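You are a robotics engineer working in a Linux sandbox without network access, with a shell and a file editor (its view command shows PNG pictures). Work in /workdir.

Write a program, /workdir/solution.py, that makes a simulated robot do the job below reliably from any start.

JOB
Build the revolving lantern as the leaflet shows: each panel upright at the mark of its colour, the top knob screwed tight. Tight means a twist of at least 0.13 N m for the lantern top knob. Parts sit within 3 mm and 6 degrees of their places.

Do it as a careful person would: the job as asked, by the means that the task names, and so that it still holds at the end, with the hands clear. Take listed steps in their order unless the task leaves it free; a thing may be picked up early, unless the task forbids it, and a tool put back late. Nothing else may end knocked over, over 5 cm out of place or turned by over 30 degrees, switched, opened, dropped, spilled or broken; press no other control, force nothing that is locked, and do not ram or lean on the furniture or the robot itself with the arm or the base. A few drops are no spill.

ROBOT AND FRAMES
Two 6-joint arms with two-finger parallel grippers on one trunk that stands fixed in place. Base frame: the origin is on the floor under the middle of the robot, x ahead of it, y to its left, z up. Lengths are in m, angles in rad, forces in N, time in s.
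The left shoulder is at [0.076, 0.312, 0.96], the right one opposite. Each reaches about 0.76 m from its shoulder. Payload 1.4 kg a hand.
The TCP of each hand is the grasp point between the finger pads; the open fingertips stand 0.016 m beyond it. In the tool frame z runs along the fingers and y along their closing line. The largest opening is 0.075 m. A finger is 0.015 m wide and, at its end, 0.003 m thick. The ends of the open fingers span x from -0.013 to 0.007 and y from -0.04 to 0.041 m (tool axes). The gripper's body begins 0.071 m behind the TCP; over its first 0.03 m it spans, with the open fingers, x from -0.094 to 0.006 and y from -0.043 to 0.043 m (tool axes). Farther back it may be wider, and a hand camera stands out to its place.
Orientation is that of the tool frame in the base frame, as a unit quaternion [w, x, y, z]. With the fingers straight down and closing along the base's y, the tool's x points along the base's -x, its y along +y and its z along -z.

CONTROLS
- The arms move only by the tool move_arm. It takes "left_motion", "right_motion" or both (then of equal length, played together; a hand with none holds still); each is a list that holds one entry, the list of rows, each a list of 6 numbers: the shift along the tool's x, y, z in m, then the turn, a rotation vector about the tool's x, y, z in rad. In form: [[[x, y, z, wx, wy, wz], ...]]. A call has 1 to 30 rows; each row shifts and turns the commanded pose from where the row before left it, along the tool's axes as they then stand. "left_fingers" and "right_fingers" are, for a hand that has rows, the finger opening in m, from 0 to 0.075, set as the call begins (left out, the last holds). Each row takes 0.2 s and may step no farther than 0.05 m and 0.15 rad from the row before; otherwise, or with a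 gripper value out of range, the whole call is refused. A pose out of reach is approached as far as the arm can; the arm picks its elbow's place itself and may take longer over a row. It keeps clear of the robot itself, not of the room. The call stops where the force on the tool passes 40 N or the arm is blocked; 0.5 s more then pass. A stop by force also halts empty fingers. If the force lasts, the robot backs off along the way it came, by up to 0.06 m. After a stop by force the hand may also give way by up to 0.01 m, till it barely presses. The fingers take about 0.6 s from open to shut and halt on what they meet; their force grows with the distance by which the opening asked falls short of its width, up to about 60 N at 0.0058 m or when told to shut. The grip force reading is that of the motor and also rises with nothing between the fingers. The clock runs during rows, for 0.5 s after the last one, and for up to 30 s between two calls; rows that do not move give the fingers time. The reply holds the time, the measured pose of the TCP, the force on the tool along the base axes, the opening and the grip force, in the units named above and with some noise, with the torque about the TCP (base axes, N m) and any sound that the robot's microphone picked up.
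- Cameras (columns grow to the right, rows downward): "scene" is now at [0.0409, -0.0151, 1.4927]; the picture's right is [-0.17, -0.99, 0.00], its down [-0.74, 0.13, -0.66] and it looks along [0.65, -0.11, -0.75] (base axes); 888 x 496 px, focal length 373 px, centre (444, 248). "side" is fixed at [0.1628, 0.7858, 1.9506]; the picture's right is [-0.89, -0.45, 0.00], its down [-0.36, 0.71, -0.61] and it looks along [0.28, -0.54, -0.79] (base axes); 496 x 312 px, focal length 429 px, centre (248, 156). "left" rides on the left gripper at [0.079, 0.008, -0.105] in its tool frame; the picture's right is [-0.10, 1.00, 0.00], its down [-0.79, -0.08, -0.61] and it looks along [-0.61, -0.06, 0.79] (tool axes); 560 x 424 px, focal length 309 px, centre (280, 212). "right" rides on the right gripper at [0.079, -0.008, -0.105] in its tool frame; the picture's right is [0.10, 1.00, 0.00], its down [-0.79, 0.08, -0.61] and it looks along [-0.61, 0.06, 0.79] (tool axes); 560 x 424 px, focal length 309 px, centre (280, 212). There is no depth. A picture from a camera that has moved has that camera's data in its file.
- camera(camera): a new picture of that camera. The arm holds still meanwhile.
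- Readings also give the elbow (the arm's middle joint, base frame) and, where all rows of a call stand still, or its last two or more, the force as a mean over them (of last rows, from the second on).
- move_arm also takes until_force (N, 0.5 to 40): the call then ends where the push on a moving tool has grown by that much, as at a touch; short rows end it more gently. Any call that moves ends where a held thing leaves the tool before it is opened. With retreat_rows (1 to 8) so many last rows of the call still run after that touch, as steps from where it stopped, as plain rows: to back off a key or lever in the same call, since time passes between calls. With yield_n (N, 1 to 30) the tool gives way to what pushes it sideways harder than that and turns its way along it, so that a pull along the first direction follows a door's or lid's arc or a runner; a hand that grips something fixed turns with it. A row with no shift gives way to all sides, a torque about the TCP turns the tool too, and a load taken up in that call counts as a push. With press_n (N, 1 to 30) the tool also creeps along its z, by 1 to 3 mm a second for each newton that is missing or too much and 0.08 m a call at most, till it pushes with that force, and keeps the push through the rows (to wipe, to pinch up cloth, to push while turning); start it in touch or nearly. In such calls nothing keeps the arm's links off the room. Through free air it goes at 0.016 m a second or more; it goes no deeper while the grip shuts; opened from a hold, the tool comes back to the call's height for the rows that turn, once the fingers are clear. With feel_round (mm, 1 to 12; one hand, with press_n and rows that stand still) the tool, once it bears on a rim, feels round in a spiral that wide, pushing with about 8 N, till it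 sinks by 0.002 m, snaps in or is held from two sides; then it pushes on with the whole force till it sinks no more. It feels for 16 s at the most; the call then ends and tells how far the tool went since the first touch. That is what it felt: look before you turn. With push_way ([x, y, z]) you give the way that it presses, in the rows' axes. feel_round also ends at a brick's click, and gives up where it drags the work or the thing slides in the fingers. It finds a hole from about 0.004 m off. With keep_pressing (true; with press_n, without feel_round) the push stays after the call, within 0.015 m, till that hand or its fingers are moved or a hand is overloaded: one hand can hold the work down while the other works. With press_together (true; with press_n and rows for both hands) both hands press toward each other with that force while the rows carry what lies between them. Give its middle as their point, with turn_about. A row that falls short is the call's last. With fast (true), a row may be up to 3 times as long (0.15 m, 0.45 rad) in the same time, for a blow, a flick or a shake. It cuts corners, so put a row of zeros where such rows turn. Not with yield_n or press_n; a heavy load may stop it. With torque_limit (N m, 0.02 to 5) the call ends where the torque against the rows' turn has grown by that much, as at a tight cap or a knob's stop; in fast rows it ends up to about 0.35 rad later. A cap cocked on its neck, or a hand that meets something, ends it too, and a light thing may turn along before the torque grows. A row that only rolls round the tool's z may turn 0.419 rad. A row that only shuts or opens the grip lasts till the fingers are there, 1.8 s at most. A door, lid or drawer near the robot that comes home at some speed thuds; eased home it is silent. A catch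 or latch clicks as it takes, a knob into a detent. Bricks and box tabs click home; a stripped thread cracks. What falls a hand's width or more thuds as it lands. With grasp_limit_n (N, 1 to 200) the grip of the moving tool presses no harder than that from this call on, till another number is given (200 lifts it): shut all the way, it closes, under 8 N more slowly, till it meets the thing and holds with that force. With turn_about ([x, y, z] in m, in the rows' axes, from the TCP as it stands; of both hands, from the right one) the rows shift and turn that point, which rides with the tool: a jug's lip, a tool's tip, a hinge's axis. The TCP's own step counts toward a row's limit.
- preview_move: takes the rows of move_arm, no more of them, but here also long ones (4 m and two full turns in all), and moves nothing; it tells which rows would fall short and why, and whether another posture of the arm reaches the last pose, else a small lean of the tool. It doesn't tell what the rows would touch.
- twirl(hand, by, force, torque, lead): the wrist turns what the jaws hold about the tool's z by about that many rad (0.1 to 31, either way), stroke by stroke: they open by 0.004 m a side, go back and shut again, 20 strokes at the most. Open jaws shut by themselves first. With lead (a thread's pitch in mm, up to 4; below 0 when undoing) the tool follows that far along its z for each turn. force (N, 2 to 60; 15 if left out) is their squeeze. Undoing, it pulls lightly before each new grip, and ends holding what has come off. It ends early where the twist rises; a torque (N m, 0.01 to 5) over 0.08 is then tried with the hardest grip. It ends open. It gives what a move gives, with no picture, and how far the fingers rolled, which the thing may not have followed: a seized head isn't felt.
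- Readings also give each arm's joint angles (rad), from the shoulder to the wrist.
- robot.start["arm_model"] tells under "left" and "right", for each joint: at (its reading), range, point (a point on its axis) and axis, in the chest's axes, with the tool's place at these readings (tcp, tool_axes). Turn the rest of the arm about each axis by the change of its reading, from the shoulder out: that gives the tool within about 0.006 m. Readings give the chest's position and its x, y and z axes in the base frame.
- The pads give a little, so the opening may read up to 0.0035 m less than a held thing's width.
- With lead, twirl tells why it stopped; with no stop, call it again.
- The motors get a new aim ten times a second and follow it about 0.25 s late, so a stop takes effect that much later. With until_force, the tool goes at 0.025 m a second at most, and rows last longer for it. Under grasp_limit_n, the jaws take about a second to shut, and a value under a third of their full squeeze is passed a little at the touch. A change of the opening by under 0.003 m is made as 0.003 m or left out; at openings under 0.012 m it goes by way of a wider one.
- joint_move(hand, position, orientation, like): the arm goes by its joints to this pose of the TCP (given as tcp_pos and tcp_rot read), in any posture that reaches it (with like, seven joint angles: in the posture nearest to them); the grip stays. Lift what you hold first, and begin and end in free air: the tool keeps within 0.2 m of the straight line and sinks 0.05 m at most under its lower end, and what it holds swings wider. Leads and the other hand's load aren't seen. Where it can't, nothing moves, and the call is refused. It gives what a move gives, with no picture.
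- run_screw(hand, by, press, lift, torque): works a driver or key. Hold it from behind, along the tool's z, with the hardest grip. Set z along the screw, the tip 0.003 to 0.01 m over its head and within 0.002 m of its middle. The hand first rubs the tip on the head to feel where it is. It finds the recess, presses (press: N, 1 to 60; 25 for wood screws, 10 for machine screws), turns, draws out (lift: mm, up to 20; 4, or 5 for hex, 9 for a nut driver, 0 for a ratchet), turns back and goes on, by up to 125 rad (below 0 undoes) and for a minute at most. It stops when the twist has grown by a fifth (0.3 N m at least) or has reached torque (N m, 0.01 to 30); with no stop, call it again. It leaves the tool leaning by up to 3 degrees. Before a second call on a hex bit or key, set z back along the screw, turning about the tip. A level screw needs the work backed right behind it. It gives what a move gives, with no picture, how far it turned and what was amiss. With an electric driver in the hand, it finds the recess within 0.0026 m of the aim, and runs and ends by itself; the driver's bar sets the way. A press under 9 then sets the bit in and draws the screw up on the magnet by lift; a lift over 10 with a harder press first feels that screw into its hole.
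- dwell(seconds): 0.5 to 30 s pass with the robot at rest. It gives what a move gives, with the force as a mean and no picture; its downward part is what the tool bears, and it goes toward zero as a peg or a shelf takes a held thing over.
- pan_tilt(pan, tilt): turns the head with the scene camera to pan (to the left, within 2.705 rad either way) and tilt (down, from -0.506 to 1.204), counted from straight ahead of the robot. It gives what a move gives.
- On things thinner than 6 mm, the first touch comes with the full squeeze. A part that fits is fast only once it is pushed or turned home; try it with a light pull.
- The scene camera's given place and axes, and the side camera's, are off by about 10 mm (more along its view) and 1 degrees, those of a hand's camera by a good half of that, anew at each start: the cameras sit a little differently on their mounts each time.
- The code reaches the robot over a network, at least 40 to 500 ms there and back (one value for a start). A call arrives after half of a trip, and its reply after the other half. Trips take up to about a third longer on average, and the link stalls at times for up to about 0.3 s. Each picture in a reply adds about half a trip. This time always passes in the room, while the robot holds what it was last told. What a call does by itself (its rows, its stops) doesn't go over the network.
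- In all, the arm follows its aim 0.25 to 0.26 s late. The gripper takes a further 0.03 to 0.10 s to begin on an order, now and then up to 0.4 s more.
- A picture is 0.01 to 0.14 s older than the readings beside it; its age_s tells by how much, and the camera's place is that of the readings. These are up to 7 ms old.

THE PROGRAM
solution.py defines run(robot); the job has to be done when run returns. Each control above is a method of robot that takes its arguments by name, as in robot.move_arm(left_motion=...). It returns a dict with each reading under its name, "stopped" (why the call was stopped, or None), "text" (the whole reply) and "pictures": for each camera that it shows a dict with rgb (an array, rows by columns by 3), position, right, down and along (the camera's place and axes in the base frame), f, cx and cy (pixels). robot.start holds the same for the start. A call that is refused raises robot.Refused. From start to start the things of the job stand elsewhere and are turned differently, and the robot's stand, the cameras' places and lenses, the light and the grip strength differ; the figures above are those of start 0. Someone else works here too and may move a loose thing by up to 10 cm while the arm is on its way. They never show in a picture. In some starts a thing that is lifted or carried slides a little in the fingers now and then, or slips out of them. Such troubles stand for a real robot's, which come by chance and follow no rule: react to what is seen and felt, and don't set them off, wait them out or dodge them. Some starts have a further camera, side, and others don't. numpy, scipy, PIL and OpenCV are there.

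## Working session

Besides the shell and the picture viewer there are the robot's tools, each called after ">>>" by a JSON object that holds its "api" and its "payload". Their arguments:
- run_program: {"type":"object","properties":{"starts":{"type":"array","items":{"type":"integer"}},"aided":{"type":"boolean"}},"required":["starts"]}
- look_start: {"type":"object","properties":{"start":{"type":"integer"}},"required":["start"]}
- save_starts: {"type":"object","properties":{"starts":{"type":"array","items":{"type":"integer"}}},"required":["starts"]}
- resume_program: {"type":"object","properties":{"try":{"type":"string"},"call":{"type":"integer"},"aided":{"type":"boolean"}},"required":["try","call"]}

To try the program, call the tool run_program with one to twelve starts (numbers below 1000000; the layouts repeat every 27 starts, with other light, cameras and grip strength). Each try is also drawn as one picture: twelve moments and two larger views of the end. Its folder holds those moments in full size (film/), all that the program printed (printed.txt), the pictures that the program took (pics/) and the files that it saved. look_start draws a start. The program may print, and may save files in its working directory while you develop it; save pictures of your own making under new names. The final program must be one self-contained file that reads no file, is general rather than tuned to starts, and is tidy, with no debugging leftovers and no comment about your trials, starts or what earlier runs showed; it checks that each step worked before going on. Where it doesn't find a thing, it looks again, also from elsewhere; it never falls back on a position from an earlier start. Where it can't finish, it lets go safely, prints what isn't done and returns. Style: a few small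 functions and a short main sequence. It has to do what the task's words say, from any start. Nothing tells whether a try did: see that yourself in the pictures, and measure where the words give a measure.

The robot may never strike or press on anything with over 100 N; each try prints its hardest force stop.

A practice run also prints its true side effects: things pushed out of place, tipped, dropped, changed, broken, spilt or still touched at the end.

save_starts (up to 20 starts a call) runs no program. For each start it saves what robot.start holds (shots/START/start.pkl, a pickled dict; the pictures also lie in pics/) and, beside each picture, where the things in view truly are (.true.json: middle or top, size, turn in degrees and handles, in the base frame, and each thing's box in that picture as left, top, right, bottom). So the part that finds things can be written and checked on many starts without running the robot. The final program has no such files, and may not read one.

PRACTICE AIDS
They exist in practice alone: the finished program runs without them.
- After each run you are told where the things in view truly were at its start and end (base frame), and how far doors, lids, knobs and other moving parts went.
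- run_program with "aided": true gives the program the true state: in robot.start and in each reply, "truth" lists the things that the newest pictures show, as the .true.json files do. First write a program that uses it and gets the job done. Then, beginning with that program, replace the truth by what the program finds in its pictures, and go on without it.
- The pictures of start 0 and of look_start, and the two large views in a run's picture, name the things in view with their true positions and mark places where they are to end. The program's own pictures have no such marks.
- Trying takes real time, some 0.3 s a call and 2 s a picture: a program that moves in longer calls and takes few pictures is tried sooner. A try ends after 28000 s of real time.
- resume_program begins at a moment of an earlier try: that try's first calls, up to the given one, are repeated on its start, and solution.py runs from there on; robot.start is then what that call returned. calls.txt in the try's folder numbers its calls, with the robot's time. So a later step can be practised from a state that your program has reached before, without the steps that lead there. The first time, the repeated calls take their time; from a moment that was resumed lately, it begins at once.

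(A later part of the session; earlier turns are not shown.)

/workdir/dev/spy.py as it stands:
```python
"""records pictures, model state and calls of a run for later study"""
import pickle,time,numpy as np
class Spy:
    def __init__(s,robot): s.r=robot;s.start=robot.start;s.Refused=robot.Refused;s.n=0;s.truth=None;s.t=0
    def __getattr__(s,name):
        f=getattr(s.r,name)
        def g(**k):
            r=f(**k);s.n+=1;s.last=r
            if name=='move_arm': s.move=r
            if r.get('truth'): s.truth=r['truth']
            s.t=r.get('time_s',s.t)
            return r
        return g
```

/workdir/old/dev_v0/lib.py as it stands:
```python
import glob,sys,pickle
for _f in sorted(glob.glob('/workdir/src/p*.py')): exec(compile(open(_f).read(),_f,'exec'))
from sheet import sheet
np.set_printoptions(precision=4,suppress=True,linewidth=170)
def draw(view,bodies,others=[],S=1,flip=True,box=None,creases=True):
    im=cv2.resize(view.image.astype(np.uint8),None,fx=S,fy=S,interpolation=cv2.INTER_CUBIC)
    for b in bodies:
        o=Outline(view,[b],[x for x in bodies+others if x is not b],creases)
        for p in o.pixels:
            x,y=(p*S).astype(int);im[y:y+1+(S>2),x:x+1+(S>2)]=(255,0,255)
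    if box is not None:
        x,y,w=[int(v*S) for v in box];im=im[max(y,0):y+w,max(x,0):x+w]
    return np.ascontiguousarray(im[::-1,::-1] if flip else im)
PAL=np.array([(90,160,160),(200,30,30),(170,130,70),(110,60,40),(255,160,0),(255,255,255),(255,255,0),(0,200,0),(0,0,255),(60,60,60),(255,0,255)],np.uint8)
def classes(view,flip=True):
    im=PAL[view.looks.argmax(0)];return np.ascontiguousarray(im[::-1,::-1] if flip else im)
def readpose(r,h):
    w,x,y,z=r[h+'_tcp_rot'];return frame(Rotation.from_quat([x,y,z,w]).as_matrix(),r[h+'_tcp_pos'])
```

View /tmp/b.jpg

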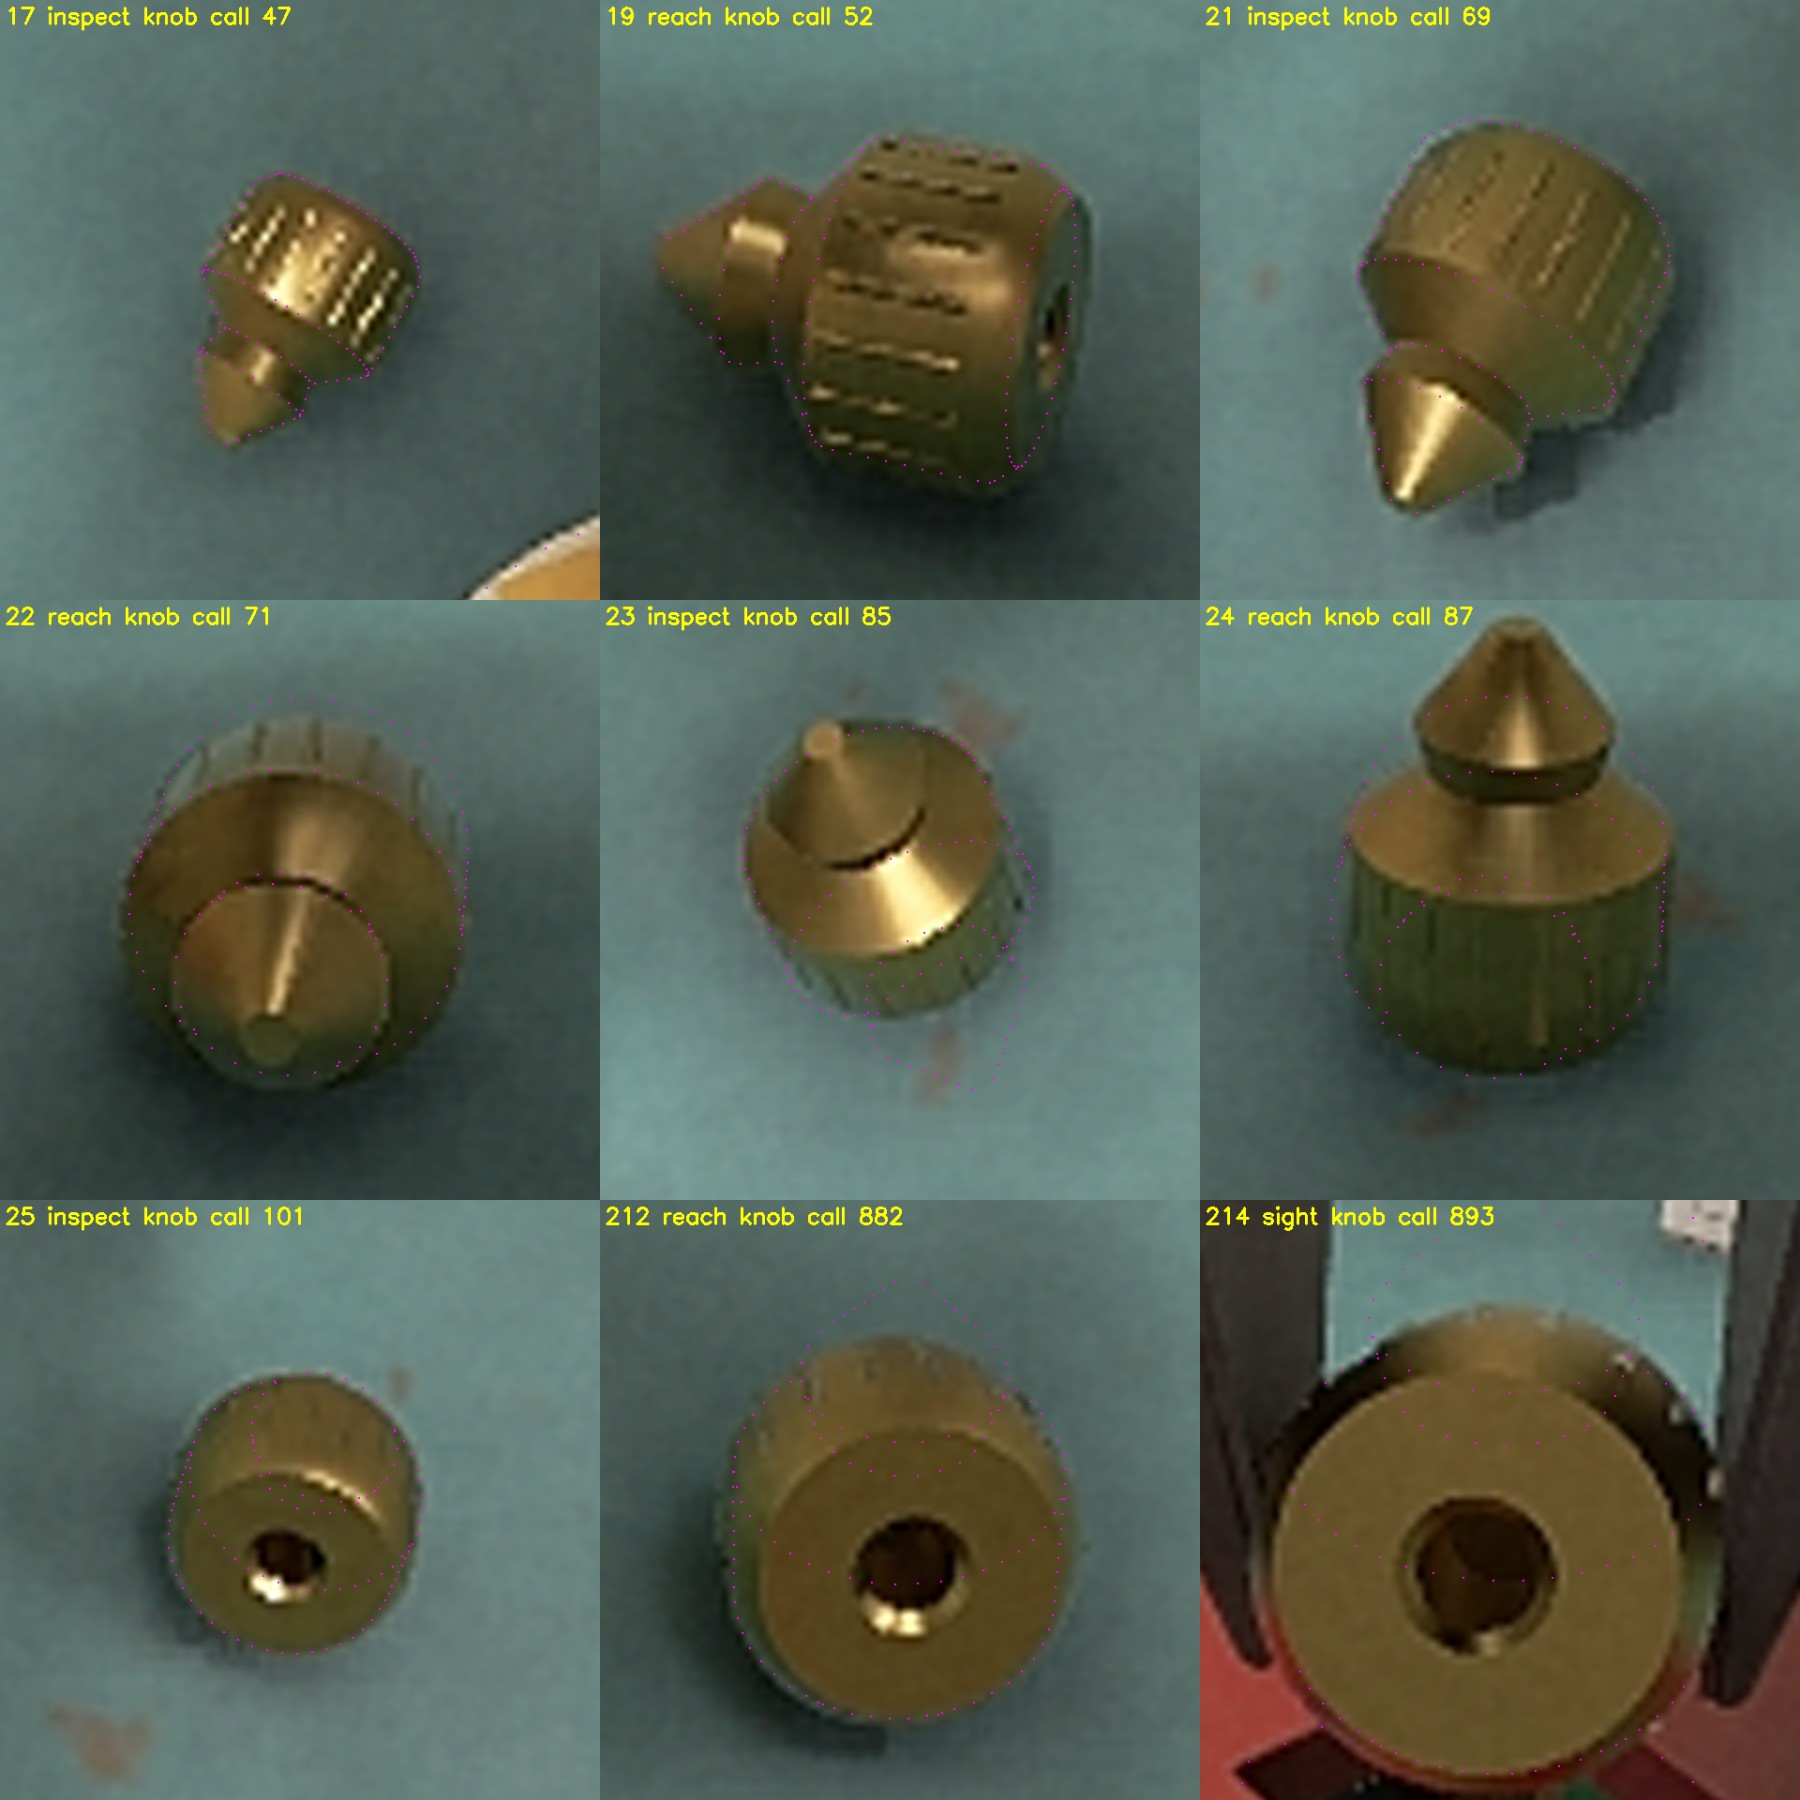

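```bash
cd /workdir; cat src/p6_cell.py
```

```text
# ---------------------------------------------------------------- the workplace

STANDING, LYING = np.eye(3)[None], rz(degrees(0, 360, 30)) @ ry(-np.pi / 2)
TURNS = {"base": rz(degrees(0, 90, 10)), "stand": rz(degrees(0, 180, 10)), "rack": rz(degrees(0, 180, 10)),
         "leaflet": rz(degrees(-20, 21, 10)), "roof": rz(degrees(0, 90, 10)), "drum": STANDING, "light": STANDING,
         "knob": np.vstack([LYING, STANDING])}
HOLDERS = ("base", "stand", "rack")
TABLE_TOP = np.array([[0.2, -0.62], [0.98, 0.62]])
BACK = frame(p=(0, 0, -0.05))
WIDE, NEAR = (40, 20, 10, 5, 2.5, 2), (14, 7, 3.5, 2, 2)
LOOSE = {"post": (0.2, 0.2, 0.2, 0.7, 0.7, 0.7), "panel": (0.5, 0.5, 0.2, 2, 0.2, 0.5)}


def kind(part):
    return "panel" if part.name in MARKS else part.name.split()[0]


def rattle(block):
    """The plays of the parts that stand loosely in a block."""
    return [Play([part], part.pose, LOOSE[kind(part)]) for part in block.children if block.name != "base"]


def unhidden(eyes, points, hiders):
    """Per eye, which share of the points it sees past the hiders."""
    return np.array([(cast(hiders, eye, unit(points - eye))[0] > norm(points - eye)).mean() for eye in eyes])


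class Cell:
    """The robot and what it knows of the things on the table."""

    def __init__(self, robot):
        self.robot, self.arms = robot, [Arm(robot, name) for name in SIDE]
        self.things, self.homes, self.lost, self.tints, self.head_error = {}, {}, set(), {}, np.eye(4)
        self.random, self.table_edge, self.failed_grasps = np.random.default_rng(0), TABLE_TOP[0, 0], []

    def world(self):
        return list(dict.fromkeys([*self.things.values(), *(body for arm in self.arms for body in arm.bodies())]))

    def loose(self):
        """The things that rest on the table itself."""
        return [body for body in self.things.values() if not body.parent and body.name != "leaflet"]

    def apart_from(self, body):
        return [other for other in self.things.values() if other not in body.family()]

    def blocks_for(self, body):
        """What the body may have fallen onto."""
        return [] if body.name in HOLDERS else [self.things[name] for name in HOLDERS]

    def obstacles(self, arm, *more):
        """All that the arm has to keep clear of; the other arm gets a wide berth."""
        own, other = arm.bodies(), self.other_arm(arm)
        berth = padded(skin([other.hand, *other.fingers, *other.knuckles, *other.links[1:]]), 0.04)
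        return cKDTree(np.vstack([skin([body for body in self.world() if body not in own]), berth, *more]))

    def other_arm(self, arm):
        return self.arms[arm is self.arms[0]]

    def nearest_arm(self, body):
        return min(self.arms, key=lambda arm: norm(arm.root - body.middle))

    def view(self, arm=None):
        """A new picture from the arm's camera, or from the head's."""
        name = arm.name if arm else "scene"
        picture = self.robot.camera(camera=name)["pictures"][name]
        pose = arm.pose @ arm.mount if arm else self.head_error @ camera_pose(picture)
        view = View(picture, pose, self.tints.get(name))
        self.tints[name] = view.table_tint
        return view

    def travel(self, arm, goal, margin=0.015, **options):
        """Take the arm to the goal round all that is in the way, a little closer by it if need be."""
        obstacles = self.obstacles(arm)
        for less in (0, 4 * MM, 7 * MM):
            route = arm.route(goal, obstacles, margin - less)
            if route:
                return arm.pass_through(route, **options)
        self.back_out(arm)
        raise Trouble(f"the {arm.name} arm finds no free way")

    def back_out(self, arm):
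        """If the hand is among the things, draw it out the way that it came in."""
        things = cKDTree(skin([body for body in self.things.values() if body not in arm.bodies()]))
        if arm.clearance(arm.q[None], things, 0.01)[0] < 0.01:
            arm.line(shifted(arm.pose, 0.04 * UP) if arm.held else arm.pose @ BACK, 0.008)

    def make_room(self, arm=None):
        """Park the arms, but for this one. A parked arm hardly sags, so its reading tells what it is aimed at."""
        for other in self.random.permutation(self.arms):
            if other is not arm and np.abs(other.q - other.parking).max() > 0.15:
                self.travel(other, chain(other.root, other.parking)[-1], 0.025)
                other.aim = other.reading

    def vantages(self, arm, point, near, far, margin, *more):
        """Poses of the tool, clear of things, from which its camera sees the point."""
        uniform, count = self.random.uniform, 12000
        ways = unit(self.random.normal(size=(count, 3)) * [1, 1, 0] + UP * uniform(0.3, 2, (count, 1)))
        R = rz(heading(ways)) @ ry(np.pi + np.arccos(ways[:, 2])) @ rz(uniform(-np.pi, np.pi, count)) @ ry(0.39)
        T = frame(R, point + ways * uniform(near, far, (count, 1)) - R @ arm.mount[:3, 3])
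        T = T[(arm.leeway(T) > 0.1) & (norm(T[:, :2, 3] - arm.root[:2]) > 0.2) & (T[:, 0, 3] > 0.18)]
        obstacles, free = self.obstacles(arm, *more), T[:0]
        for batch in np.array_split(T, len(T) // 150 + 1):
            if len(batch) and len(free) < 25:
                free = np.vstack([free, batch[arm.clearance(joints(arm.root, batch), obstacles, margin) >= margin]])
        return free

    def refit(self, view, body, spread=(15, 15, 1.5, 0.5, 0.5, 15), reaches=WIDE[1:]):
        """Fit a thing on the table to the view. The match, or None if it is not about where it was."""
        before = [(part, part.local) for part in body.family()]
        match = fit([view], [on_table(body, spread)], self.world(), reaches)
        if rattle(body):
            match = fit([view], [on_table(body, (3, 3, 1.5, 0.5, 0.5, 3)), *rattle(body)], self.world(), (12, 6, 3, 2))
        self.share = match.share(*body.family())  # dev
        if match.share(*body.family()) > (0.3 if body.name == "knob" else 0.5) and match.count(*body.family()) > 12:
            return match
        for part, local in before:
            part.local = local
        return None

    def search(self, view, body, reach):
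        """Put a thing where the view shows it best, within this reach of where it was. True if it fits there."""
        before = body.pose
        turns = np.vstack([TURNS.get(body.name, LYING), LYING[:12 * (body.name in ("light", "drum"))]])
        if body.name in HOLDERS:
            turns = rz(heading(before[:3, 0]) + degrees(-40, 41, 10))
        area = np.clip(body.middle[:2] + [[-reach], [reach]], *TABLE_TOP)
        if search(view, body, self.world(), turns, area, self.blocks_for(body)) < 0.3:
            body.pose = before
        return body.pose is not before


# ---------------------------------------------------------------- finding things

def tell_panels(cell, view, rack):
    scores = []
    for panel in rack.children:
        others = [body for body in cell.world() + rack.family() if body is not panel]
        scores.append({colour: view.agreement([Body(colour, SHAPES[colour], panel.pose)], others, [colour])[0]
                       for colour in MARKS})
    order = max(itertools.permutations(MARKS), key=lambda order: sum(s[c] for s, c in zip(scores, order)))
    for panel, colour in zip(rack.children, order):
        panel.name, panel.shape = colour, SHAPES[colour]


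def tell_marks(cell, view, base):
    """Turn the base's model by quarters till its marks have the colours that the picture shows."""
    others = [body for body in cell.world() if body is not base]
    base.pose = max(base.pose @ frame(rz(degrees(0, 360, 90))), key=lambda T: view.agreement(
        [Body("base", base.shape, T)], others, ["yellow", "green", "blue"])[0])


def discover(cell, view):
    """Find what is not yet known of the kit, anywhere on the table; a block is found with the parts in it."""
    for name in [name for name in TURNS if name not in cell.things]:
        body = Body(name, SHAPES[name])
        for k in range(4):
            if name == "stand":
                Body(f"post {k + 1}", SHAPES["post"], frame(p=((k - 1.5) * 48 * MM, 0, 10 * MM)), body)
            if name == "rack":
                Body("panel", SHAPES["other"], frame(p=(0, (k - 1.5) * 50 * MM, 6 * MM)), body)
        if search(view, body, cell.world() + body.children, TURNS[name], TABLE_TOP) > 0.3:
            if name == "rack":
                tell_panels(cell, view, body)
            if name == "base":
                tell_marks(cell, view, body)
            cell.things.update({part.name: part for part in body.family()})


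def find_table_edge(view):
    """How far ahead the table begins."""
    x, y = np.mgrid[0.1:0.5:0.002, -0.4:0.4:0.01]
    table = view.read(view.looks, np.dstack([x, y, 0 * x + TABLE]), M["table"]) > 0.5
    table = cv2.morphologyEx(table.astype(np.uint8), cv2.MORPH_OPEN, np.ones((7, 1)))
    return np.median(x[table.argmax(0), 0]) + 0.012


def close_views(cell, body, elevation=0.8):
    """Pictures of a thing from close by, taken with a free hand, each from another side."""
    arms = sorted((arm for arm in cell.arms if not arm.held), key=lambda arm: norm(arm.root - body.middle))
    for attempt, arm in enumerate([arms[0], arms[0], arms[-1]]):
        cell.make_room(arm)
        poses = cell.vantages(arm, body.middle, 0.22 + 0.04 * attempt, 0.36 + 0.06 * attempt, 0.04)
        if len(poses):
            eyes = (poses @ arm.mount)[:, :3, 3]
            cost = np.abs(unit(eyes - body.middle)[:, 2] - elevation) + norm(eyes - body.middle)
            cost += (-0.1 if attempt else 0.1) * norm(joints(arm.root, poses) - arm.q)
            cost -= 3 * unhidden(eyes, apply(body.pose, body.shape.corners[::3]), cell.apart_from(body))
            cell.travel(arm, poses[cost.argmin()], 0.03, fingers=0.075, rest=1)
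            yield cell.view(arm)


def wide_views(cell):
    """Pictures of the whole table: from the head, and then from each free hand, high up."""
    cell.make_room()
    yield cell.view()
    for arm, y in itertools.product(cell.arms, (0.3, -0.05)):
        poses = cell.vantages(arm, np.array([0.52, y * SIDE[arm.name], TABLE]), 0.4, 0.55, 0.05)
        poses = poses[poses[:, 2, 3] > TABLE + 0.23]
        if len(poses) and not arm.held:
            cell.make_room(arm)
            cell.travel(arm, poses[(poses @ arm.mount)[:, 2, 2].argmin()], 0.04, fingers=0.075, rest=1)
            yield cell.view(arm)


def inspect(cell, body):
    """Find a thing round where it was, from close by. True if it is found."""
    for view in close_views(cell, body):
        before = body.pose
        found = cell.search(view, body, 0.12) and cell.refit(view, body) or cell.refit(view, body)
        print(" inspect", body.name, bool(found), round(cell.share, 2), show(gap(before, body.pose)))  # dev
        debug(cell, view, f"inspect {body.name}")  # dev
        if found:
            body.pose = resting(body.shape, body.pose[:3, :3], body.middle, level_at(body.middle, cell.blocks_for(body)))
            return True
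        body.pose = before
    return False


def find_again(cell, body):
    """Find a thing that may have moved: round where it was, else anywhere on the table."""
    if not (inspect(cell, body) or any(cell.search(view, body, 1.5) and inspect(cell, body) for view in wide_views(cell))):
        raise Trouble(f"the {body.name} is nowhere to be seen")


def look_over(cell):
    """See from the head whether all is where it was, and have a close look at what is not."""
    cell.make_room()
    view, moved = cell.view(), []
    for body in cell.loose():
        before = body.pose
        match = fit([view], [on_table(body, (3, 3, 1, 0.3, 0.3, 2))], cell.world(), (5, 3, 2))
        shift, body.pose = norm(body.pose[:3, 3] - before[:3, 3]), before
        if match.count(*body.family()) > 4 and (match.share(*body.family()) < 0.3 or shift > 0.015):
            moved.append(body)
        print(f" [{body.name} {match.share(*body.family()):.2f}/{match.count(*body.family()):.0f} {shift * 1e3:.0f}]", end="")  # dev
    print()  # dev
    debug(cell, view, "look over")  # dev
    for body in moved:
        find_again(cell, body)


# ---------------------------------------------------------------- getting ready

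def solve_calibration(cell, shots, mounts):
    """The base's pose, and per arm the root, the joints' offsets and the camera's mount that make all pictures agree.

    The wrists may be degrees off, yet with the hand straight ahead and down the TCP is within millimetres of its reading.
    """
    hands, angles, seen, weights = map(np.array, zip(*shots))
    read_roots, guess = np.array([arm.read_root for arm in cell.arms]), cell.things["base"].pose
    ahead = np.array([0, 0.2, 1.8, np.pi - 2, 0, 0])

    def unpack(x):
        offsets, shifts = x[:24].reshape(2, 2, 6)
        roots = read_roots + x[24:30].reshape(2, 3)
        roots += (chain(read_roots, ahead)[-1] - chain(read_roots, ahead + offsets)[-1])[:, :3, 3]
        base = frame(rz(heading(guess[:3, 0]) + x[-1]), [*guess[:2, 3] + x[-3:-1], TABLE])
        return base, roots, offsets, np.array([mount for mount, _ in mounts]) @ nudge(shifts)

    def misses(x):
        base, roots, offsets, placed = unpack(x)
        cameras = chain(roots[hands], angles + offsets[hands])[-1] @ placed[hands]
        return np.concatenate([np.ravel(offsets / np.repeat([0.006, 0.06], 3)), x[24:30] / (4 * MM),
                               *(weight @ shift for (_, weight), shift in zip(mounts, x[12:24].reshape(2, 6))),
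                               np.einsum("nij,nj->ni", weights, gap(cameras @ seen, base)).ravel()])

    result = least_squares(misses, np.zeros(33), loss="soft_l1", f_scale=2, x_scale=0.01)
    print(" worst", np.abs(result.fun).max().round(1), (result.x[24:30] * 1e3).round())  # dev
    if np.abs(result.fun).max() > 9 or np.abs(result.x[24:30]).max() > 14 * MM:
        raise Trouble("the pictures of the base contradict each other")
    return unpack(result.x)


def whitener(information, floor):
    """The matrix that turns a miss into standard deviations; floor (mm, degrees) is what a fit can't do better than."""
    covariance = 0.25 * np.linalg.inv(information + np.eye(6)) + np.diag(np.repeat(np.multiply(floor, [MM, DEG]), 3) ** 2)
    return np.linalg.cholesky(np.linalg.inv(covariance)).T


def find_mount(arm, view):
    """Where the camera truly sits on the hand, by the fingers in its picture, and how well that is known."""
    play = Play([view], view.pose, (4, 4, 9, 0.4, 0.4, 0.4))
    match = fit([view], [play], arm.bodies(), (30, 15, 8, 4, 2.5), fixed=arm.fingers)
    prior = np.diag((play.spread * np.repeat([MM, DEG], 3)) ** -2)
    return inverse(arm.pose) @ view.pose, whitener(match.information + prior / 4, (0.3, 0.02))


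def varied(arm, poses, count):
    """So many of the poses, as unlike each other as can be, in an order that keeps the way short."""
    q = joints(arm.root, poses) * [2, 2, 2, 1, 1, 0.6]
    chosen, tour = [np.argmin(norm(joints(arm.root, poses) - arm.q))], []
    while len(chosen) < count:
        chosen.append(np.argmax(norm(q[:, None] - q[chosen]).min(1)))
    while chosen:
        tour.append(chosen.pop(np.argmin(norm(q[chosen] - q[tour[-1]])) if tour else 0))
    return poses[tour]


def sighting(cell, view, reach):
    """The base's pose in a camera that may be degrees off, and the matrix that weighs a miss of it."""
    base, spread = cell.things["base"], (25, 25, 25, 4, 4, 5)
    before = base.middle
    match = cell.refit(view, base, spread, WIDE) or cell.search(view, base, reach) and cell.refit(view, base, spread, WIDE)
    debug(cell, view, "calibrate")  # dev
    if not match or norm(base.middle - before) > reach:
        raise Trouble("the base is not to be seen where it was")
    to_middle = np.kron(np.eye(2), base.pose[:3, :3])
    to_middle[:3, 3:] = np.cross(base.pose[:3, :3].T, base.middle - base.pose[:3, 3]).T
    return inverse(view.pose) @ base.pose, whitener(to_middle.T @ match.information @ to_middle, (1, 0.15))


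def calibrate(cell):
    """Look at the base from several sides with each hand, to learn how the readings differ from the truth."""
    base, shots = cell.things["base"], []
    mounts = [(arm.mount, np.eye(6) * 100) for arm in cell.arms]
    for k, arm in enumerate(cell.arms):
        cell.make_room(arm)
        for n, pose in enumerate(varied(arm, cell.vantages(arm, base.pose[:3, 3] + 0.04 * UP, 0.26, 0.44, 0.055), 5)):
            cell.travel(arm, pose, 0.045, fingers=0.075, rest=1)
            view = cell.view(arm)
            if n == 0:
                mounts[k] = find_mount(arm, view)
            shots.append((k, arm.q - arm.offsets, *sighting(cell, view, 0.04 if n else 0.08)))
            base.pose, *corrections = solve_calibration(cell, shots, mounts)
            for one, *correction in zip(cell.arms, *corrections):
                one.root, one.offsets, one.mount = correction
                one.stand_at(one.reading)
    print("calibration", [((arm.offsets / DEG).round(1), ((arm.root - arm.read_root) * 1e3).round()) for arm in cell.arms], base.pose[:3, 3], heading(base.pose[:3, 0]) / DEG)  # dev
    truth(cell, "base")  # dev


def calibrate_head(cell, bodies):
    """Learn how the head's camera truly sits, by bodies whose places are known."""
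    cell.make_room()
    view = cell.view()
    before = view.pose
    for _ in range(2):
        fit([view], [Play([view], view.pose, (10, 10, 15, 1, 1, 1))], cell.world(), WIDE[1:], fixed=bodies)
    cell.head_error = view.pose @ inverse(before) @ cell.head_error
    print("head", show(gap(before, view.pose)))  # dev
    return view


def raise_arms(cell):
    """Swing the arms up and aside, and turn the head to the table."""
    for arm in cell.arms:
        raised = np.minimum(arm.q + [0, -0.2, 0, 0.05, 0, 0], HIGHEST - 0.06)
        arm.pass_through([arm.q, raised, arm.parking])
    cell.robot.pan_tilt(pan=0, tilt=1.0)


def discover_all(cell, names):
    """Look the table over, from more and more places, till these things are found."""
    for view in wide_views(cell):
        discover(cell, view)
        debug(cell, view, "survey")  # dev
        if names <= cell.things.keys():
            return
    raise Trouble(f"not to be seen: {', '.join(names - cell.things.keys())}")


def survey(cell):
    """Find the kit, and calibrate the arms and the cameras by it."""
    cell.things = {}
    discover_all(cell, {"base"})
    calibrate(cell)
    calibrate_head(cell, [cell.things["base"]])
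    cell.things = {"base": cell.things["base"]}
    discover_all(cell, TURNS.keys() - {"leaflet"})
    for body in cell.loose()[1:]:
        find_again(cell, body)
    cell.homes = {body: (body.parent, body.local) for body in cell.things.values()}
    view = calibrate_head(cell, [body for body in cell.things.values() if body.name != "leaflet"])
    cell.table_edge = find_table_edge(view)
```

```bash
cd /workdir; cat dev/dry.py dev/mock.py dev/tail.py; for d in runs/0[23]*; do if [ -f $d/log.txt ]; then grep -A3 "^regrasp knob" $d/log.txt | grep -v "^--" | cut -c1-75 | tr '\n' '|' | sed "s/regrasp/\n$(basename $d) /g"; fi; done | cut -c1-260 | tail -70
```

```text
"""dev only: the planning of the whole job with perfect arms and eyes"""
import lib,os
from mock import *
def follow(self,poses,step=.03,fingers=None,rest=0,**o):
    if fingers is not None: self.width=fingers
    if self.leeway(np.array(poses)).min()<-0.02: OUT.append(f'!reach {self.name} {self.leeway(np.array(poses)).min():.2f} {sys._getframe(2).f_code.co_name} {sys._getframe(3).f_code.co_name}')
    self.stand_at(poses[-1]);self.aim=self.reading
def set_fingers(self,width,force=200):
    self.width=width or sys._getframe(1).f_locals['grip'].width*MM;self.stand_at(self.reading)
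class V: pose=np.eye(4)
def find_again(cell,body):
    if not body.parent and 5*DEG<lean(body.pose)<40*DEG: body.pose=resting(body.shape,np.eye(3),body.middle)
    elif not body.parent: body.pose=resting(body.shape,body.pose[:3,:3],body.middle)
def refit(self,*a,**k): self.share=1;return True
Arm.follow=follow;Arm.set_fingers=set_fingers;Cell.view=lambda s,a=None:V();Cell.refit=refit
lib.came_along=lambda *a:False;lib.find_again=find_again;lib.look_over=lambda c:c.make_room()
Fitting.sight=lambda s:1
LEE={}
_pick=lib.pick
def pick(c,plan):
    t=(righted(plan.part)@plan.grasp)[2,1]/DEG
    if kind(plan.part)=='panel' and abs(t)>1: OUT.append(f'tilt {plan.part.name} {abs(t):.0f}')
    _pick(c,plan)
lib.pick=pick
def release(self):
    LEE[self.part.name]=self.arm.leeway(stations(self.tool(0),self.top)).min();let_go(self.arm,parent=self.base);self.part.local=self.seat
Fitting.release=release
OUT=[]
def quiet(*a,**k):
    t=' '.join(map(str,a))
    if t.startswith('regrasp'): OUT.append('re-'+a[1]+'*'*a[-1])
    elif t.startswith('shift'): OUT.append('shift%s'%(a[1][[0,1,5]]*[100,100,1/DEG]).round().astype(int))
    elif not t.startswith(('  ',' reach')): OUT.append(t.replace('Trying again: ','?'))
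lib.print=quiet;lib.show=lambda d:d
def dry(s,seed=0):
    c=cell_for(s);c.robot.Refused=KeyError;c.homes={b:(b.parent,b.local) for b in c.things.values()}
    p=c.robot.start['pictures']['scene'];c.table_edge=find_table_edge(View(p,camera_pose(p)))
    c.random=np.random.default_rng(seed);OUT.clear();LEE.clear();t=time.time()
    for step in leaflet():
        if not persist(c,try_step,step,tries=6): OUT.append(f'FAILED {step.name} {c.things[step.name].middle.round(3)}');break
        if step.name in('light','knob'): OUT.append(f"at {c.things['base'].middle[:2].round(2)} {wrap(heading(c.things['base'].pose[:3,0]),np.pi/2)/DEG:.0f}")
        if step.name=='knob':
            try: OUT.append(f"arc {len(arc_round(c,c.nearest_arm(c.things['base'])))}")
            except Trouble: OUT.append('FAILED arc')
    return f'{s} edge {c.table_edge:.2f}: '+'; '.join(OUT)+' | '+' '.join(f'{k}={v:.2f}' for k,v in LEE.items() if v<.08)+f' | {time.time()-t:.0f}s'
if __name__=='__main__':
    from multiprocessing import Pool
    seed=int(sys.argv[2]) if len(sys.argv)>2 else 0
    def one(s): return dry(s,seed)
    with Pool(os.cpu_count()) as p:
        for r in p.imap_unordered(one,list(eval(sys.argv[1]))): print(r,flush=True)
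from lib import *
class Dummy: pass
def cell_for(s):
    r=Dummy();r.start=pickle.load(open(f'/workdir/shots/{s}/start.pkl','rb'))
    c=Cell(r);k=0
    B=truth_bodies(s)
    for b in B:
        if b.name=='post': k+=1;b.name=f'post {k}'
        c.things[b.name]=b
    for b in B:
        if b.name.startswith('post'): b.attach(c.things['stand'])
        if b.name in MARKS: b.attach(c.things['rack'])
    for a in c.arms: a.stand_at(chain(a.root,a.parking)[-1]);a.aim=a.reading
    return c

import os,sys,time,pickle
sys.path.insert(0,'/workdir/dev')
from spy import Spy
np.set_printoptions(precision=4,suppress=True,linewidth=170)
def show(d): return (d*np.repeat([1e3,1/DEG],3)).round(1)
NAMES={'lantern base':'base','battery tea light':'light','paper fish drum':'drum','grooved post':'post','carp panel':'red','moon panel':'yellow','lotus panel':'green','boat panel':'blue','lantern roof':'roof','lantern top knob':'knob','slotted block':'rack','post block':'stand'}
def debug(cell,views,label):
    r=cell.robot
    for view in (views if isinstance(views,list) else [views]):
        n=len(r.shots);r.shots.append(label)
        os.makedirs('v',exist_ok=True)
        pickle.dump(dict(label=f'{n} {label} call {r.n}',jpg=cv2.imencode('.png',view.image.astype(np.uint8))[1],f=view.f,pose=view.pose,tint=view.table_tint,truth=r.truth,bodies=[(b.name,b.pose,b.parent.name if b.parent else None) for b in cell.things.values()],arms=[(a.q,a.width,a.mount) for a in cell.arms],offsets=[a.offsets for a in cell.arms],roots=[a.root for a in cell.arms]),open(f'v/{n:03d}.pkl','wb'))
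        open('views.txt','a').write(f'{n} {label} call {r.n}\n')
def truth(cell,*names):
    base=[t for t in cell.robot.truth or [] if t['name']=='lantern base']
    for t in cell.robot.truth or []:
        if NAMES.get(t['name']) in names and base:
            d=(np.array(t['centre'])-base[0]['centre'])@rz(base[0]['yaw']*DEG)*1e3
            if norm(d[:2])<130: print('  TRUE',NAMES[t['name']],d[:2].round() if t is not base[0] else t['centre'],t['yaw']-base[0]['yaw']*(t is not base[0]),t.get('tilt'),(np.array(t.get('foot_top_z'))*1e3-740).round())
_run,_persist=run,persist
def persist(cell,action,*details,**k):
    ok=_persist(cell,action,*details,**k);r=cell.robot
    if details: truth(cell,'base',details[0].name,'post'*(details[0].name=='post 4'))
    print(f'== {action.__name__} {details[0].name if details else ""} {"ok" if ok else "FAILED"}: call {r.n}, view {len(r.shots)}, {r.t:.0f} s, cpu {time.process_time():.0f}')
    return ok
def run(robot):
    r=Spy(robot);r.shots=[]
    import builtins,io
    log=open('log.txt','w',buffering=1);real=builtins.print
    def both(*a,**k):
        real(*a,**k,file=log)
        if str(a[0] if a else '').startswith(('Trying','Not done','The lantern')): real(*a,**k)
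    globals()['print']=both
    _run(r)

030_start32  knob right 55 55 lean 90 [ 0.48 -0.2 ] True| reach knob right tilt 55 change [ 0.6 -0.6 -1.8  0.   0.   0.2] 0.78| inspect knob True 0.75 [-3.5  8.3 -3.5 -5.2  0.5  0.2]|
030_start32  knob right 20 50 lean 20 [ 0.48 -0.18] False| reach knob right tilt 20 change [ 1.8  6.1  1.4  1.  -0.4 -2.8] 0.79| inspect knob True 0.64 [   0.1   -0.5   -2.   -21.8   11.7 -124. ]|shift [-25.5  89.8   0.    0.    0.  -31.5] 0.01|
030_start37  knob right 5 5 lean 90 [ 0.51 -0.24] False| reach knob right tilt 5 change [ 0.5  0.8  0.4 -0.1 -0.3 -1.4] 0.91| inspect knob True 0.76 [-1.8 -7.4 -0.3  2.   0.1  0.1]|
030_start37  knob right 20 50 lean 20 [ 0.51 -0.22] False| reach knob right tilt 20 change [-2.4  0.7  1.5 -0.2 -0.5  0.6] 0.88| inspect knob True 0.65 [   3.4    1.1   -3.3  -20.    13.1 -111.9]|shift [155.3  15.5   0.    0.    0.   18.6] 0.01|
030_start39  knob right 45 45 lean 90 [ 0.46 -0.51] True| reach knob right tilt 45 change [ 0.2 -1.4  0.3 -0.2  0.  -0.1] 0.86|Trying again: the knob was not between the fingers.| inspect knob True 0.86 [-2.2 -3.5 -2.1  1.3  0.4 -0. ]|
030_start39  knob right 40 40 lean 90 [ 0.45 -0.52] True| reach knob right tilt 40 change [ 1.8 -1.4 -1.6  0.3  0.1  1. ] 0.76|Trying again: the knob was not between the fingers.| inspect knob True 0.84 [ 1.4 -0.1 -2.1  1.4 -0.7  0.1]|
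030_start39  knob right 40 40 lean 90 [ 0.45 -0.52] True| reach knob right tilt 40 change [-0.5  0.5  1.  -0.9  0.1 -0.5] 0.8|Trying again: the knob was not between the fingers.| inspect knob True 0.84 [-0.8 -0.5 -5.2 -0.1 -0.5 -0.1]|
030_start39  knob right 50 50 lean 90 [ 0.47 -0.5 ] True| reach knob right tilt 50 change [ -0.7  -3.1   7.  -20.7   0.2 -17.4] 0.72| inspect knob True 0.8 [  0.9  -6.7   6.4 -26.2   0.2  -0.3]|Trying again: the knob is not where it was.|
030_start39  knob right 50 51 lean 90 [ 0.47 -0.5 ] True| reach knob right tilt 50 change [ -0.3  -0.3   6.2 -19.1   0.2 -16.1] 0.68| inspect knob True 0.87 [  2.3  -6.1   6.5 -25.5  -0.4  -0.4]|Trying again: the knob is not where it was.|
030_start39  knob right 50 50 lean 90 [ 0.47 -0.5 ] True| reach knob right tilt 50 change [ -0.8  -1.7   7.8 -20.3   0.2 -17.2] 0.69| inspect knob True 0.86 [  3.4  -6.7   6.5 -26.4  -0.2  -0.3]|Trying again: the knob is not where it was.|
030_start39  knob right 50 50 lean 90 [ 0.47 -0.5 ] True| reach knob right tilt 50 change [ -1.2  -2.6   6.4 -18.5   0.4 -15.6] 0.67| inspect knob True 0.88 [  1.1  -5.1   6.7 -24.6  -0.4  -0.3]|Trying again: the knob is not where it was.|
030_start39  knob right 50 50 lean 90 [ 0.47 -0.5 ] True| reach knob right tilt 50 change [  0.9  -3.    5.5 -17.8   0.5 -15. ] 0.65| inspect knob True 0.81 [  1.5  -4.6   2.4 -22.9  -0.4  -0.3]|Trying again: the knob is not where it was.|
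030_start43  knob right 53 53 lean 90 [ 0.44 -0.46] True| reach knob right tilt 53 change [ 0.4 -0.5 -0.7  0.8  0.   0.3] 0.76| inspect knob True 0.81 [ 1.6  3.8 -2.7 -0.3  0.1  0.4]|
030_start43  knob right 35 35 lean 20 [ 0.42 -0.5 ] False| reach knob right tilt 35 change [-1.7 -0.8  1.  -1.   0.  -1.5] 0.33| inspect knob True 0.64 [ -1.6  -0.   -0.6 -10.8  17.9 -60.6]|shift [-70.8 -89.    0.    0.    0.  -20.3] 0.01|
032_start45  knob right 46 45 lean 90 [0.4  0.17] True| reach knob right tilt 46 change [ 1.6 -0.1  0.1 -0.3  0.1 -0.3] 0.88|  grip 0.0269| inspect knob True 0.94 [-1.2  4.4  1.2 -7.5  0.8  0.6]|
032_start45  knob left 0 1 lean 90 [0.44 0.5 ] False| reach knob left tilt 0 change [-1.   0.7  0.6  0.   0.1 -3. ] 0.84|  grip 0.0244| inspect knob True 0.81 [-1.7  0.4 -2.2 -1.   0.6  0.1]|
032_start45  knob left 35 35 lean 20 [0.33 0.5 ] False| reach knob left tilt 35 change [ 1.8 -0.7 -3.4  2.3  0.1  3.4] 0.42|  grip 0.0238| inspect knob True 0.54 [  -3.3    1.8   -4.5  -23.     9.3 -132.9]|
032_start46  knob right 40 30 lean 20 [ 0.36 -0.43] False| reach knob right tilt 40 change [-1.4 -0.6  1.7 -1.1 -0.1 -1.3] 0.43|  grip 0.0248| inspect knob True 0.64 [  2.   -3.1  -1.7  18.4  13.8 105.6]|
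032_start48  knob right 40 40 lean 90 [ 0.43 -0.51] True| reach knob right tilt 40 change [-1.6  3.2  4.1 -1.1 -0.  -1.1] 0.69|  grip 0.0338| inspect knob True 0.75 [ 1.4 -6.3 -3.9  4.3  0.7 -0.5]|
032_start48  knob right 35 35 lean 20 [ 0.42 -0.5 ] False| reach knob right tilt 35 change [-4.7 -1.   3.5 -0.3  0.  -0.4] 0.32|  grip 0.0241| inspect knob True 0.6 [  2.3   2.5  -0.6  23.1  11.2 125.8]|
032_start49  knob right 5 5 lean 90 [ 0.43 -0.47] False| reach knob right tilt 5 change [ 1.1 -0.9  0.  -0.1  0.3  0.8] 0.8|  grip 0.0246| inspect knob True 0.74 [-0.5 -4.8  0.5 -0.5  0.7  0. ]|
032_start49  knob right 35 35 lean 20 [ 0.42 -0.47] False| reach knob right tilt 35 change [ 1.2  0.5 -1.3 -0.2  0.2 -0.3] 0.45|  grip 0.024| inspect knob True 0.6 [ -4.2   0.1  -3.9  19.   13.5 111. ]|
034_start63  knob right 35 35 lean 90 [ 0.46 -0.51] True| reach knob right tilt 35 change [ 0.6 -1.5 -1.2  0.7  0.   1. ] 0.91|  grip 0.0336| inspect knob True 0.9 [ 0.2 -6.  -0.8 -3.2  0.4  0.2]|
034_start63  knob right 5 5 lean 90 [ 0.38 -0.26] False| reach knob right tilt 5 change [-1.4  0.3  1.6 -0.1  0.3 -0.9] 0.78|  grip 0.024| inspect knob True 0.83 [-0.3  0.1 -2.8  1.5  0.4 -0. ]|
034_start63  knob right 0 1 lean 90 [ 0.38 -0.25] False| reach knob right tilt 0 change [ 2.3 -1.5  1.8 -0.   0.1  2.2] 0.83|  grip 0.024| inspect knob True 0.87 [ 0.5 -0.4 -0.4  1.5  0.6  0. ]|
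034_start63  knob right 0 1 lean 90 [ 0.38 -0.26] False| reach knob right tilt 0 change [ 0.5  1.4  2.  -0.   0.2  0.3] 0.8|  grip 0.024| inspect knob True 0.86 [ 0.3  1.5 -2.4  0.6  0.7 -0.1]|
034_start63  knob right 0 1 lean 90 [ 0.5  -0.25] False| reach knob right tilt 0 change [ 1.  -1.2  1.6  0.   0.2  0.2] 0.81|  grip 0.024| inspect knob True 0.84 [-0.2  1.1 -2.3  1.5  0.6  0.2]|
034_start63  knob right 40 29 lean 20 [ 0.45 -0.51] False| reach knob right tilt 40 change [11.1 -1.5 -9.4 -2.4 -0.  -2.9] 0.44|  grip 0.0|Trying again: the knob was not between the fingers.|
034_start63  knob right 45 45 lean 90 [ 0.52 -0.25] True| reach knob right tilt 45 change [-2.4  1.3  2.1  1.3  0.   1.3] 0.47|  grip 0.0278| inspect knob True 0.65 [ 0.2 -3.8  0.4 -2.  -0.  -0. ]|
034_start63  knob right 5 5 lean 90 [ 0.5  -0.25] False| reach knob right tilt 5 change [  0.4   2.    0.4   1.   -0.1 -11.2] 0.65|  grip 0.0243| inspect knob True 0.65 [ -0.2  -1.4   0.  -10.8   0.    0.2]|
034_start63  knob right 40 30 lean 20 [ 0.45 -0.51] False| reach knob right tilt 40 change [ 0.2 -2.  -1.6 -4.2 -0.1 -5. ] 0.53|  grip 0.024| inspect knob True 0.66 [ -1.4   1.9   5.5   1.6 -69.9   1.3]|
034_start63  knob right 5 5 lean 90 [ 0.38 -0.3 ] False| reach knob right tilt 5 change [ 2.2 -3.1  1.7  0.   0.2  0. ] 0.81|  grip 0.024| inspect knob True 0.94 [-0.5  1.6 -2.7  2.6  0.7  0.1]|
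034_start63  knob right 0 1 lean 90 [ 0.5  -0.26] False| reach knob right tilt 0 change [ 0.9  1.   2.1 -0.   0.2  1.2] 0.76|  grip 0.024| inspect knob True 0.88 [-0.4 -0.1 -2.4 -2.4  0.8  0. ]|
034_start63  knob right 40 30 lean 20 [ 0.45 -0.51] False| reach knob right tilt 40 change [-2.3 -1.1  2.4 -3.2 -0.1 -3.8] 0.41|  grip 0.0227| inspect knob True 0.59 [  0.9   0.    1.   20.1  12.5 113.2]|
034_start73  knob right 40 30 lean 20 [ 0.36 -0.43] False| reach knob right tilt 40 change [ 1.9 -0.8 -1.7  0.2  0.1  0.3] 0.51|  grip 0.0244| inspect knob True 0.66 [ -0.1   1.   -4.6  18.   13.1 105.3]|
034_start75  knob right 40 40 lean 90 [ 0.43 -0.51] True| reach knob right tilt 40 change [-1.   4.1  5.3 -0.3 -0.  -0.1] 0.78|  grip 0.0343|['right hand out of reach, approached as far as the arm can: row 2 (row 2: |
034_start76  knob right 5 5 lean 90 [ 0.43 -0.47] False| reach knob right tilt 5 change [-0.2 -2.4  0.2  0.1  0.3 -0.4] 0.75|  grip 0.0247| inspect knob True 0.66 [ 1.3 -6.9  1.4 -3.   0.2  0.1]|
034_start76  knob right 35 35 lean 20 [ 0.42 -0.47] False| reach knob right tilt 35 change [-0.2  2.6 -0.  -0.8  0.2 -1.1] 0.42|  grip 0.0241| inspect knob True 0.61 [ -3.1   1.3  -3.9  19.9  12.7 113.9]|
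035_start102  knob right 40 40 lean 90 [ 0.46 -0.51] True| reach knob right tilt 40 change [-1.8  2.2  5.8 -1.3 -0.1 -1.2] 0.76|  grip 0.0343|['right hand out of reach, approached as far as the arm can: row 1 (row 1: |
035_start102  knob right 8 40 lean 90 [ 0.49 -0.47] False| inspect knob True 0.84 [ 2.9 -8.1 -4.5  1.2  0.4  0.1]|
035_start102  knob right 35 35 lean 20 [ 0.42 -0.47] False| reach knob right tilt 35 change [-1.8 -1.1  0.5  1.1  0.   1.5] 0.5|  grip 0.024| inspect knob True 0.39 [  2.1   7.2  10.2  76.6 -54.9  53.7]|
035_start102  knob right 35 35 lean 20 [ 0.42 -0.5 ] False| reach knob right tilt 35 change [-0.3  0.1  1.6  0.4 -0.   0.6] 0.47|  grip 0.0241| inspect knob True 0.83 [  6.2  -2.4  -9.   19.1  12.6 113.9]|
035_start103  knob right 5 5 lean 90 [ 0.44 -0.38] False| reach knob right tilt 5 change [ 1.1 -1.4 -0.3  0.1  0.1 -0.8] 0.82|  grip 0.0246| inspect knob True 0.67 [-2.  -4.5 -1.5  0.1  0.3 -0.2]|
035_start103  knob right 35 35 lean 20 [ 0.42 -0.47] False| reach knob right tilt 35 change [-0.8  1.2  1.1 -2.5 -0.1 -3.5] 0.43|  grip 0.0242| inspect knob True 0.38 [  0.   -1.8  -4.2  17.9  14.4 102.7]|
035_start59  knob right 55 55 lean 90 [ 0.43 -0.51] True| reach knob right tilt 55 change [-1.1  1.3 -1.6 -0.5 -0.2 -0.7] 0.92|  grip 0.0339| inspect knob True 0.89 [-0.1 -1.1 -4.5 -2.9  0.9  0.4]|
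035_start59  knob right 35 35 lean 20 [ 0.42 -0.5 ] False| reach knob right tilt 35 change [ 0.7 -1.  -1.7  1.6  0.1  2.2] 0.46|  grip 0.0241| inspect knob True 0.65 [  0.4   2.1  -5.4  19.9  12.3 115.3]|
035_start70  knob right 53 53 lean 90 [ 0.46 -0.51] True| reach knob right tilt 53 change [ 0.4 -1.2 -1.   1.2 -0.   0.8] 0.84|  grip 0.0|Trying again: the knob was not between the fingers.|
035_start70  knob right 49 49 lean 90 [ 0.43 -0.47] True| reach knob right tilt 49 change [  0.4  -4.    1.9 -16.   -0.  -13.9] 0.51| inspect knob True 0.73 [  0.7  -5.    0.2 -13.4   0.    0. ]|Trying again: the knob is not where it was.|
035_start70  knob right 52 52 lean 90 [ 0.43 -0.47] True| reach knob right tilt 52 change [ -6.   -0.1  14.7 -11.4   0.1  -8.9] 0.53| inspect knob True 0.63 [  4.6 -15.9  10.5 -23.3  -0.2  -0.1]|Trying again: the knob is not where it was.|
035_start70  knob right 49 49 lean 90 [ 0.43 -0.47] True| reach knob right tilt 49 change [ -4.2  -2.5   9.9 -13.4   0.  -11.7] 0.55| inspect knob True 0.62 [  0.8 -12.5   7.4 -16.7   0.1  -0. ]|Trying again: the knob is not where it was.|
035_start70  knob right 52 52 lean 90 [ 0.43 -0.47] True| reach knob right tilt 52 change [-10.7  -1.6  21.7 -20.1   0.2 -15.5] 0.51| inspect knob True 0.71 [  3.1 -23.4  14.  -20.8  -0.2  -0.2]|Trying again: the knob is not where it was.|
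035_start70  knob right 48 48 lean 90 [ 0.43 -0.47] True| reach knob right tilt 48 change [-5.   2.1 11.4 -5.3  0.1 -4.8] 0.59|['right hand out of reach, approached as far as the arm can: row 3 (row 3: |Trying again: the right arm stopped: out of reach.|
035_start70  knob right 52 52 lean 90 [ 0.43 -0.47] True| reach knob right tilt 52 change [ -6.4  -1.2   8.3 -13.   -0.  -10.2] 0.58| inspect knob True 0.61 [  1.1 -18.4  17.7 -25.9   0.2  -0.1]|Trying again: the knob is not where it was.|
035_start70  knob right 53 53 lean 90 [ 0.43 -0.47] True| reach knob right tilt 53 change [-4.   3.  10.3 -3.4  0.  -2.7] 0.39|['right hand out of reach, approached as far as the arm can: row 1 (row 1: |Trying again: the right arm stopped: out of reach.|
```

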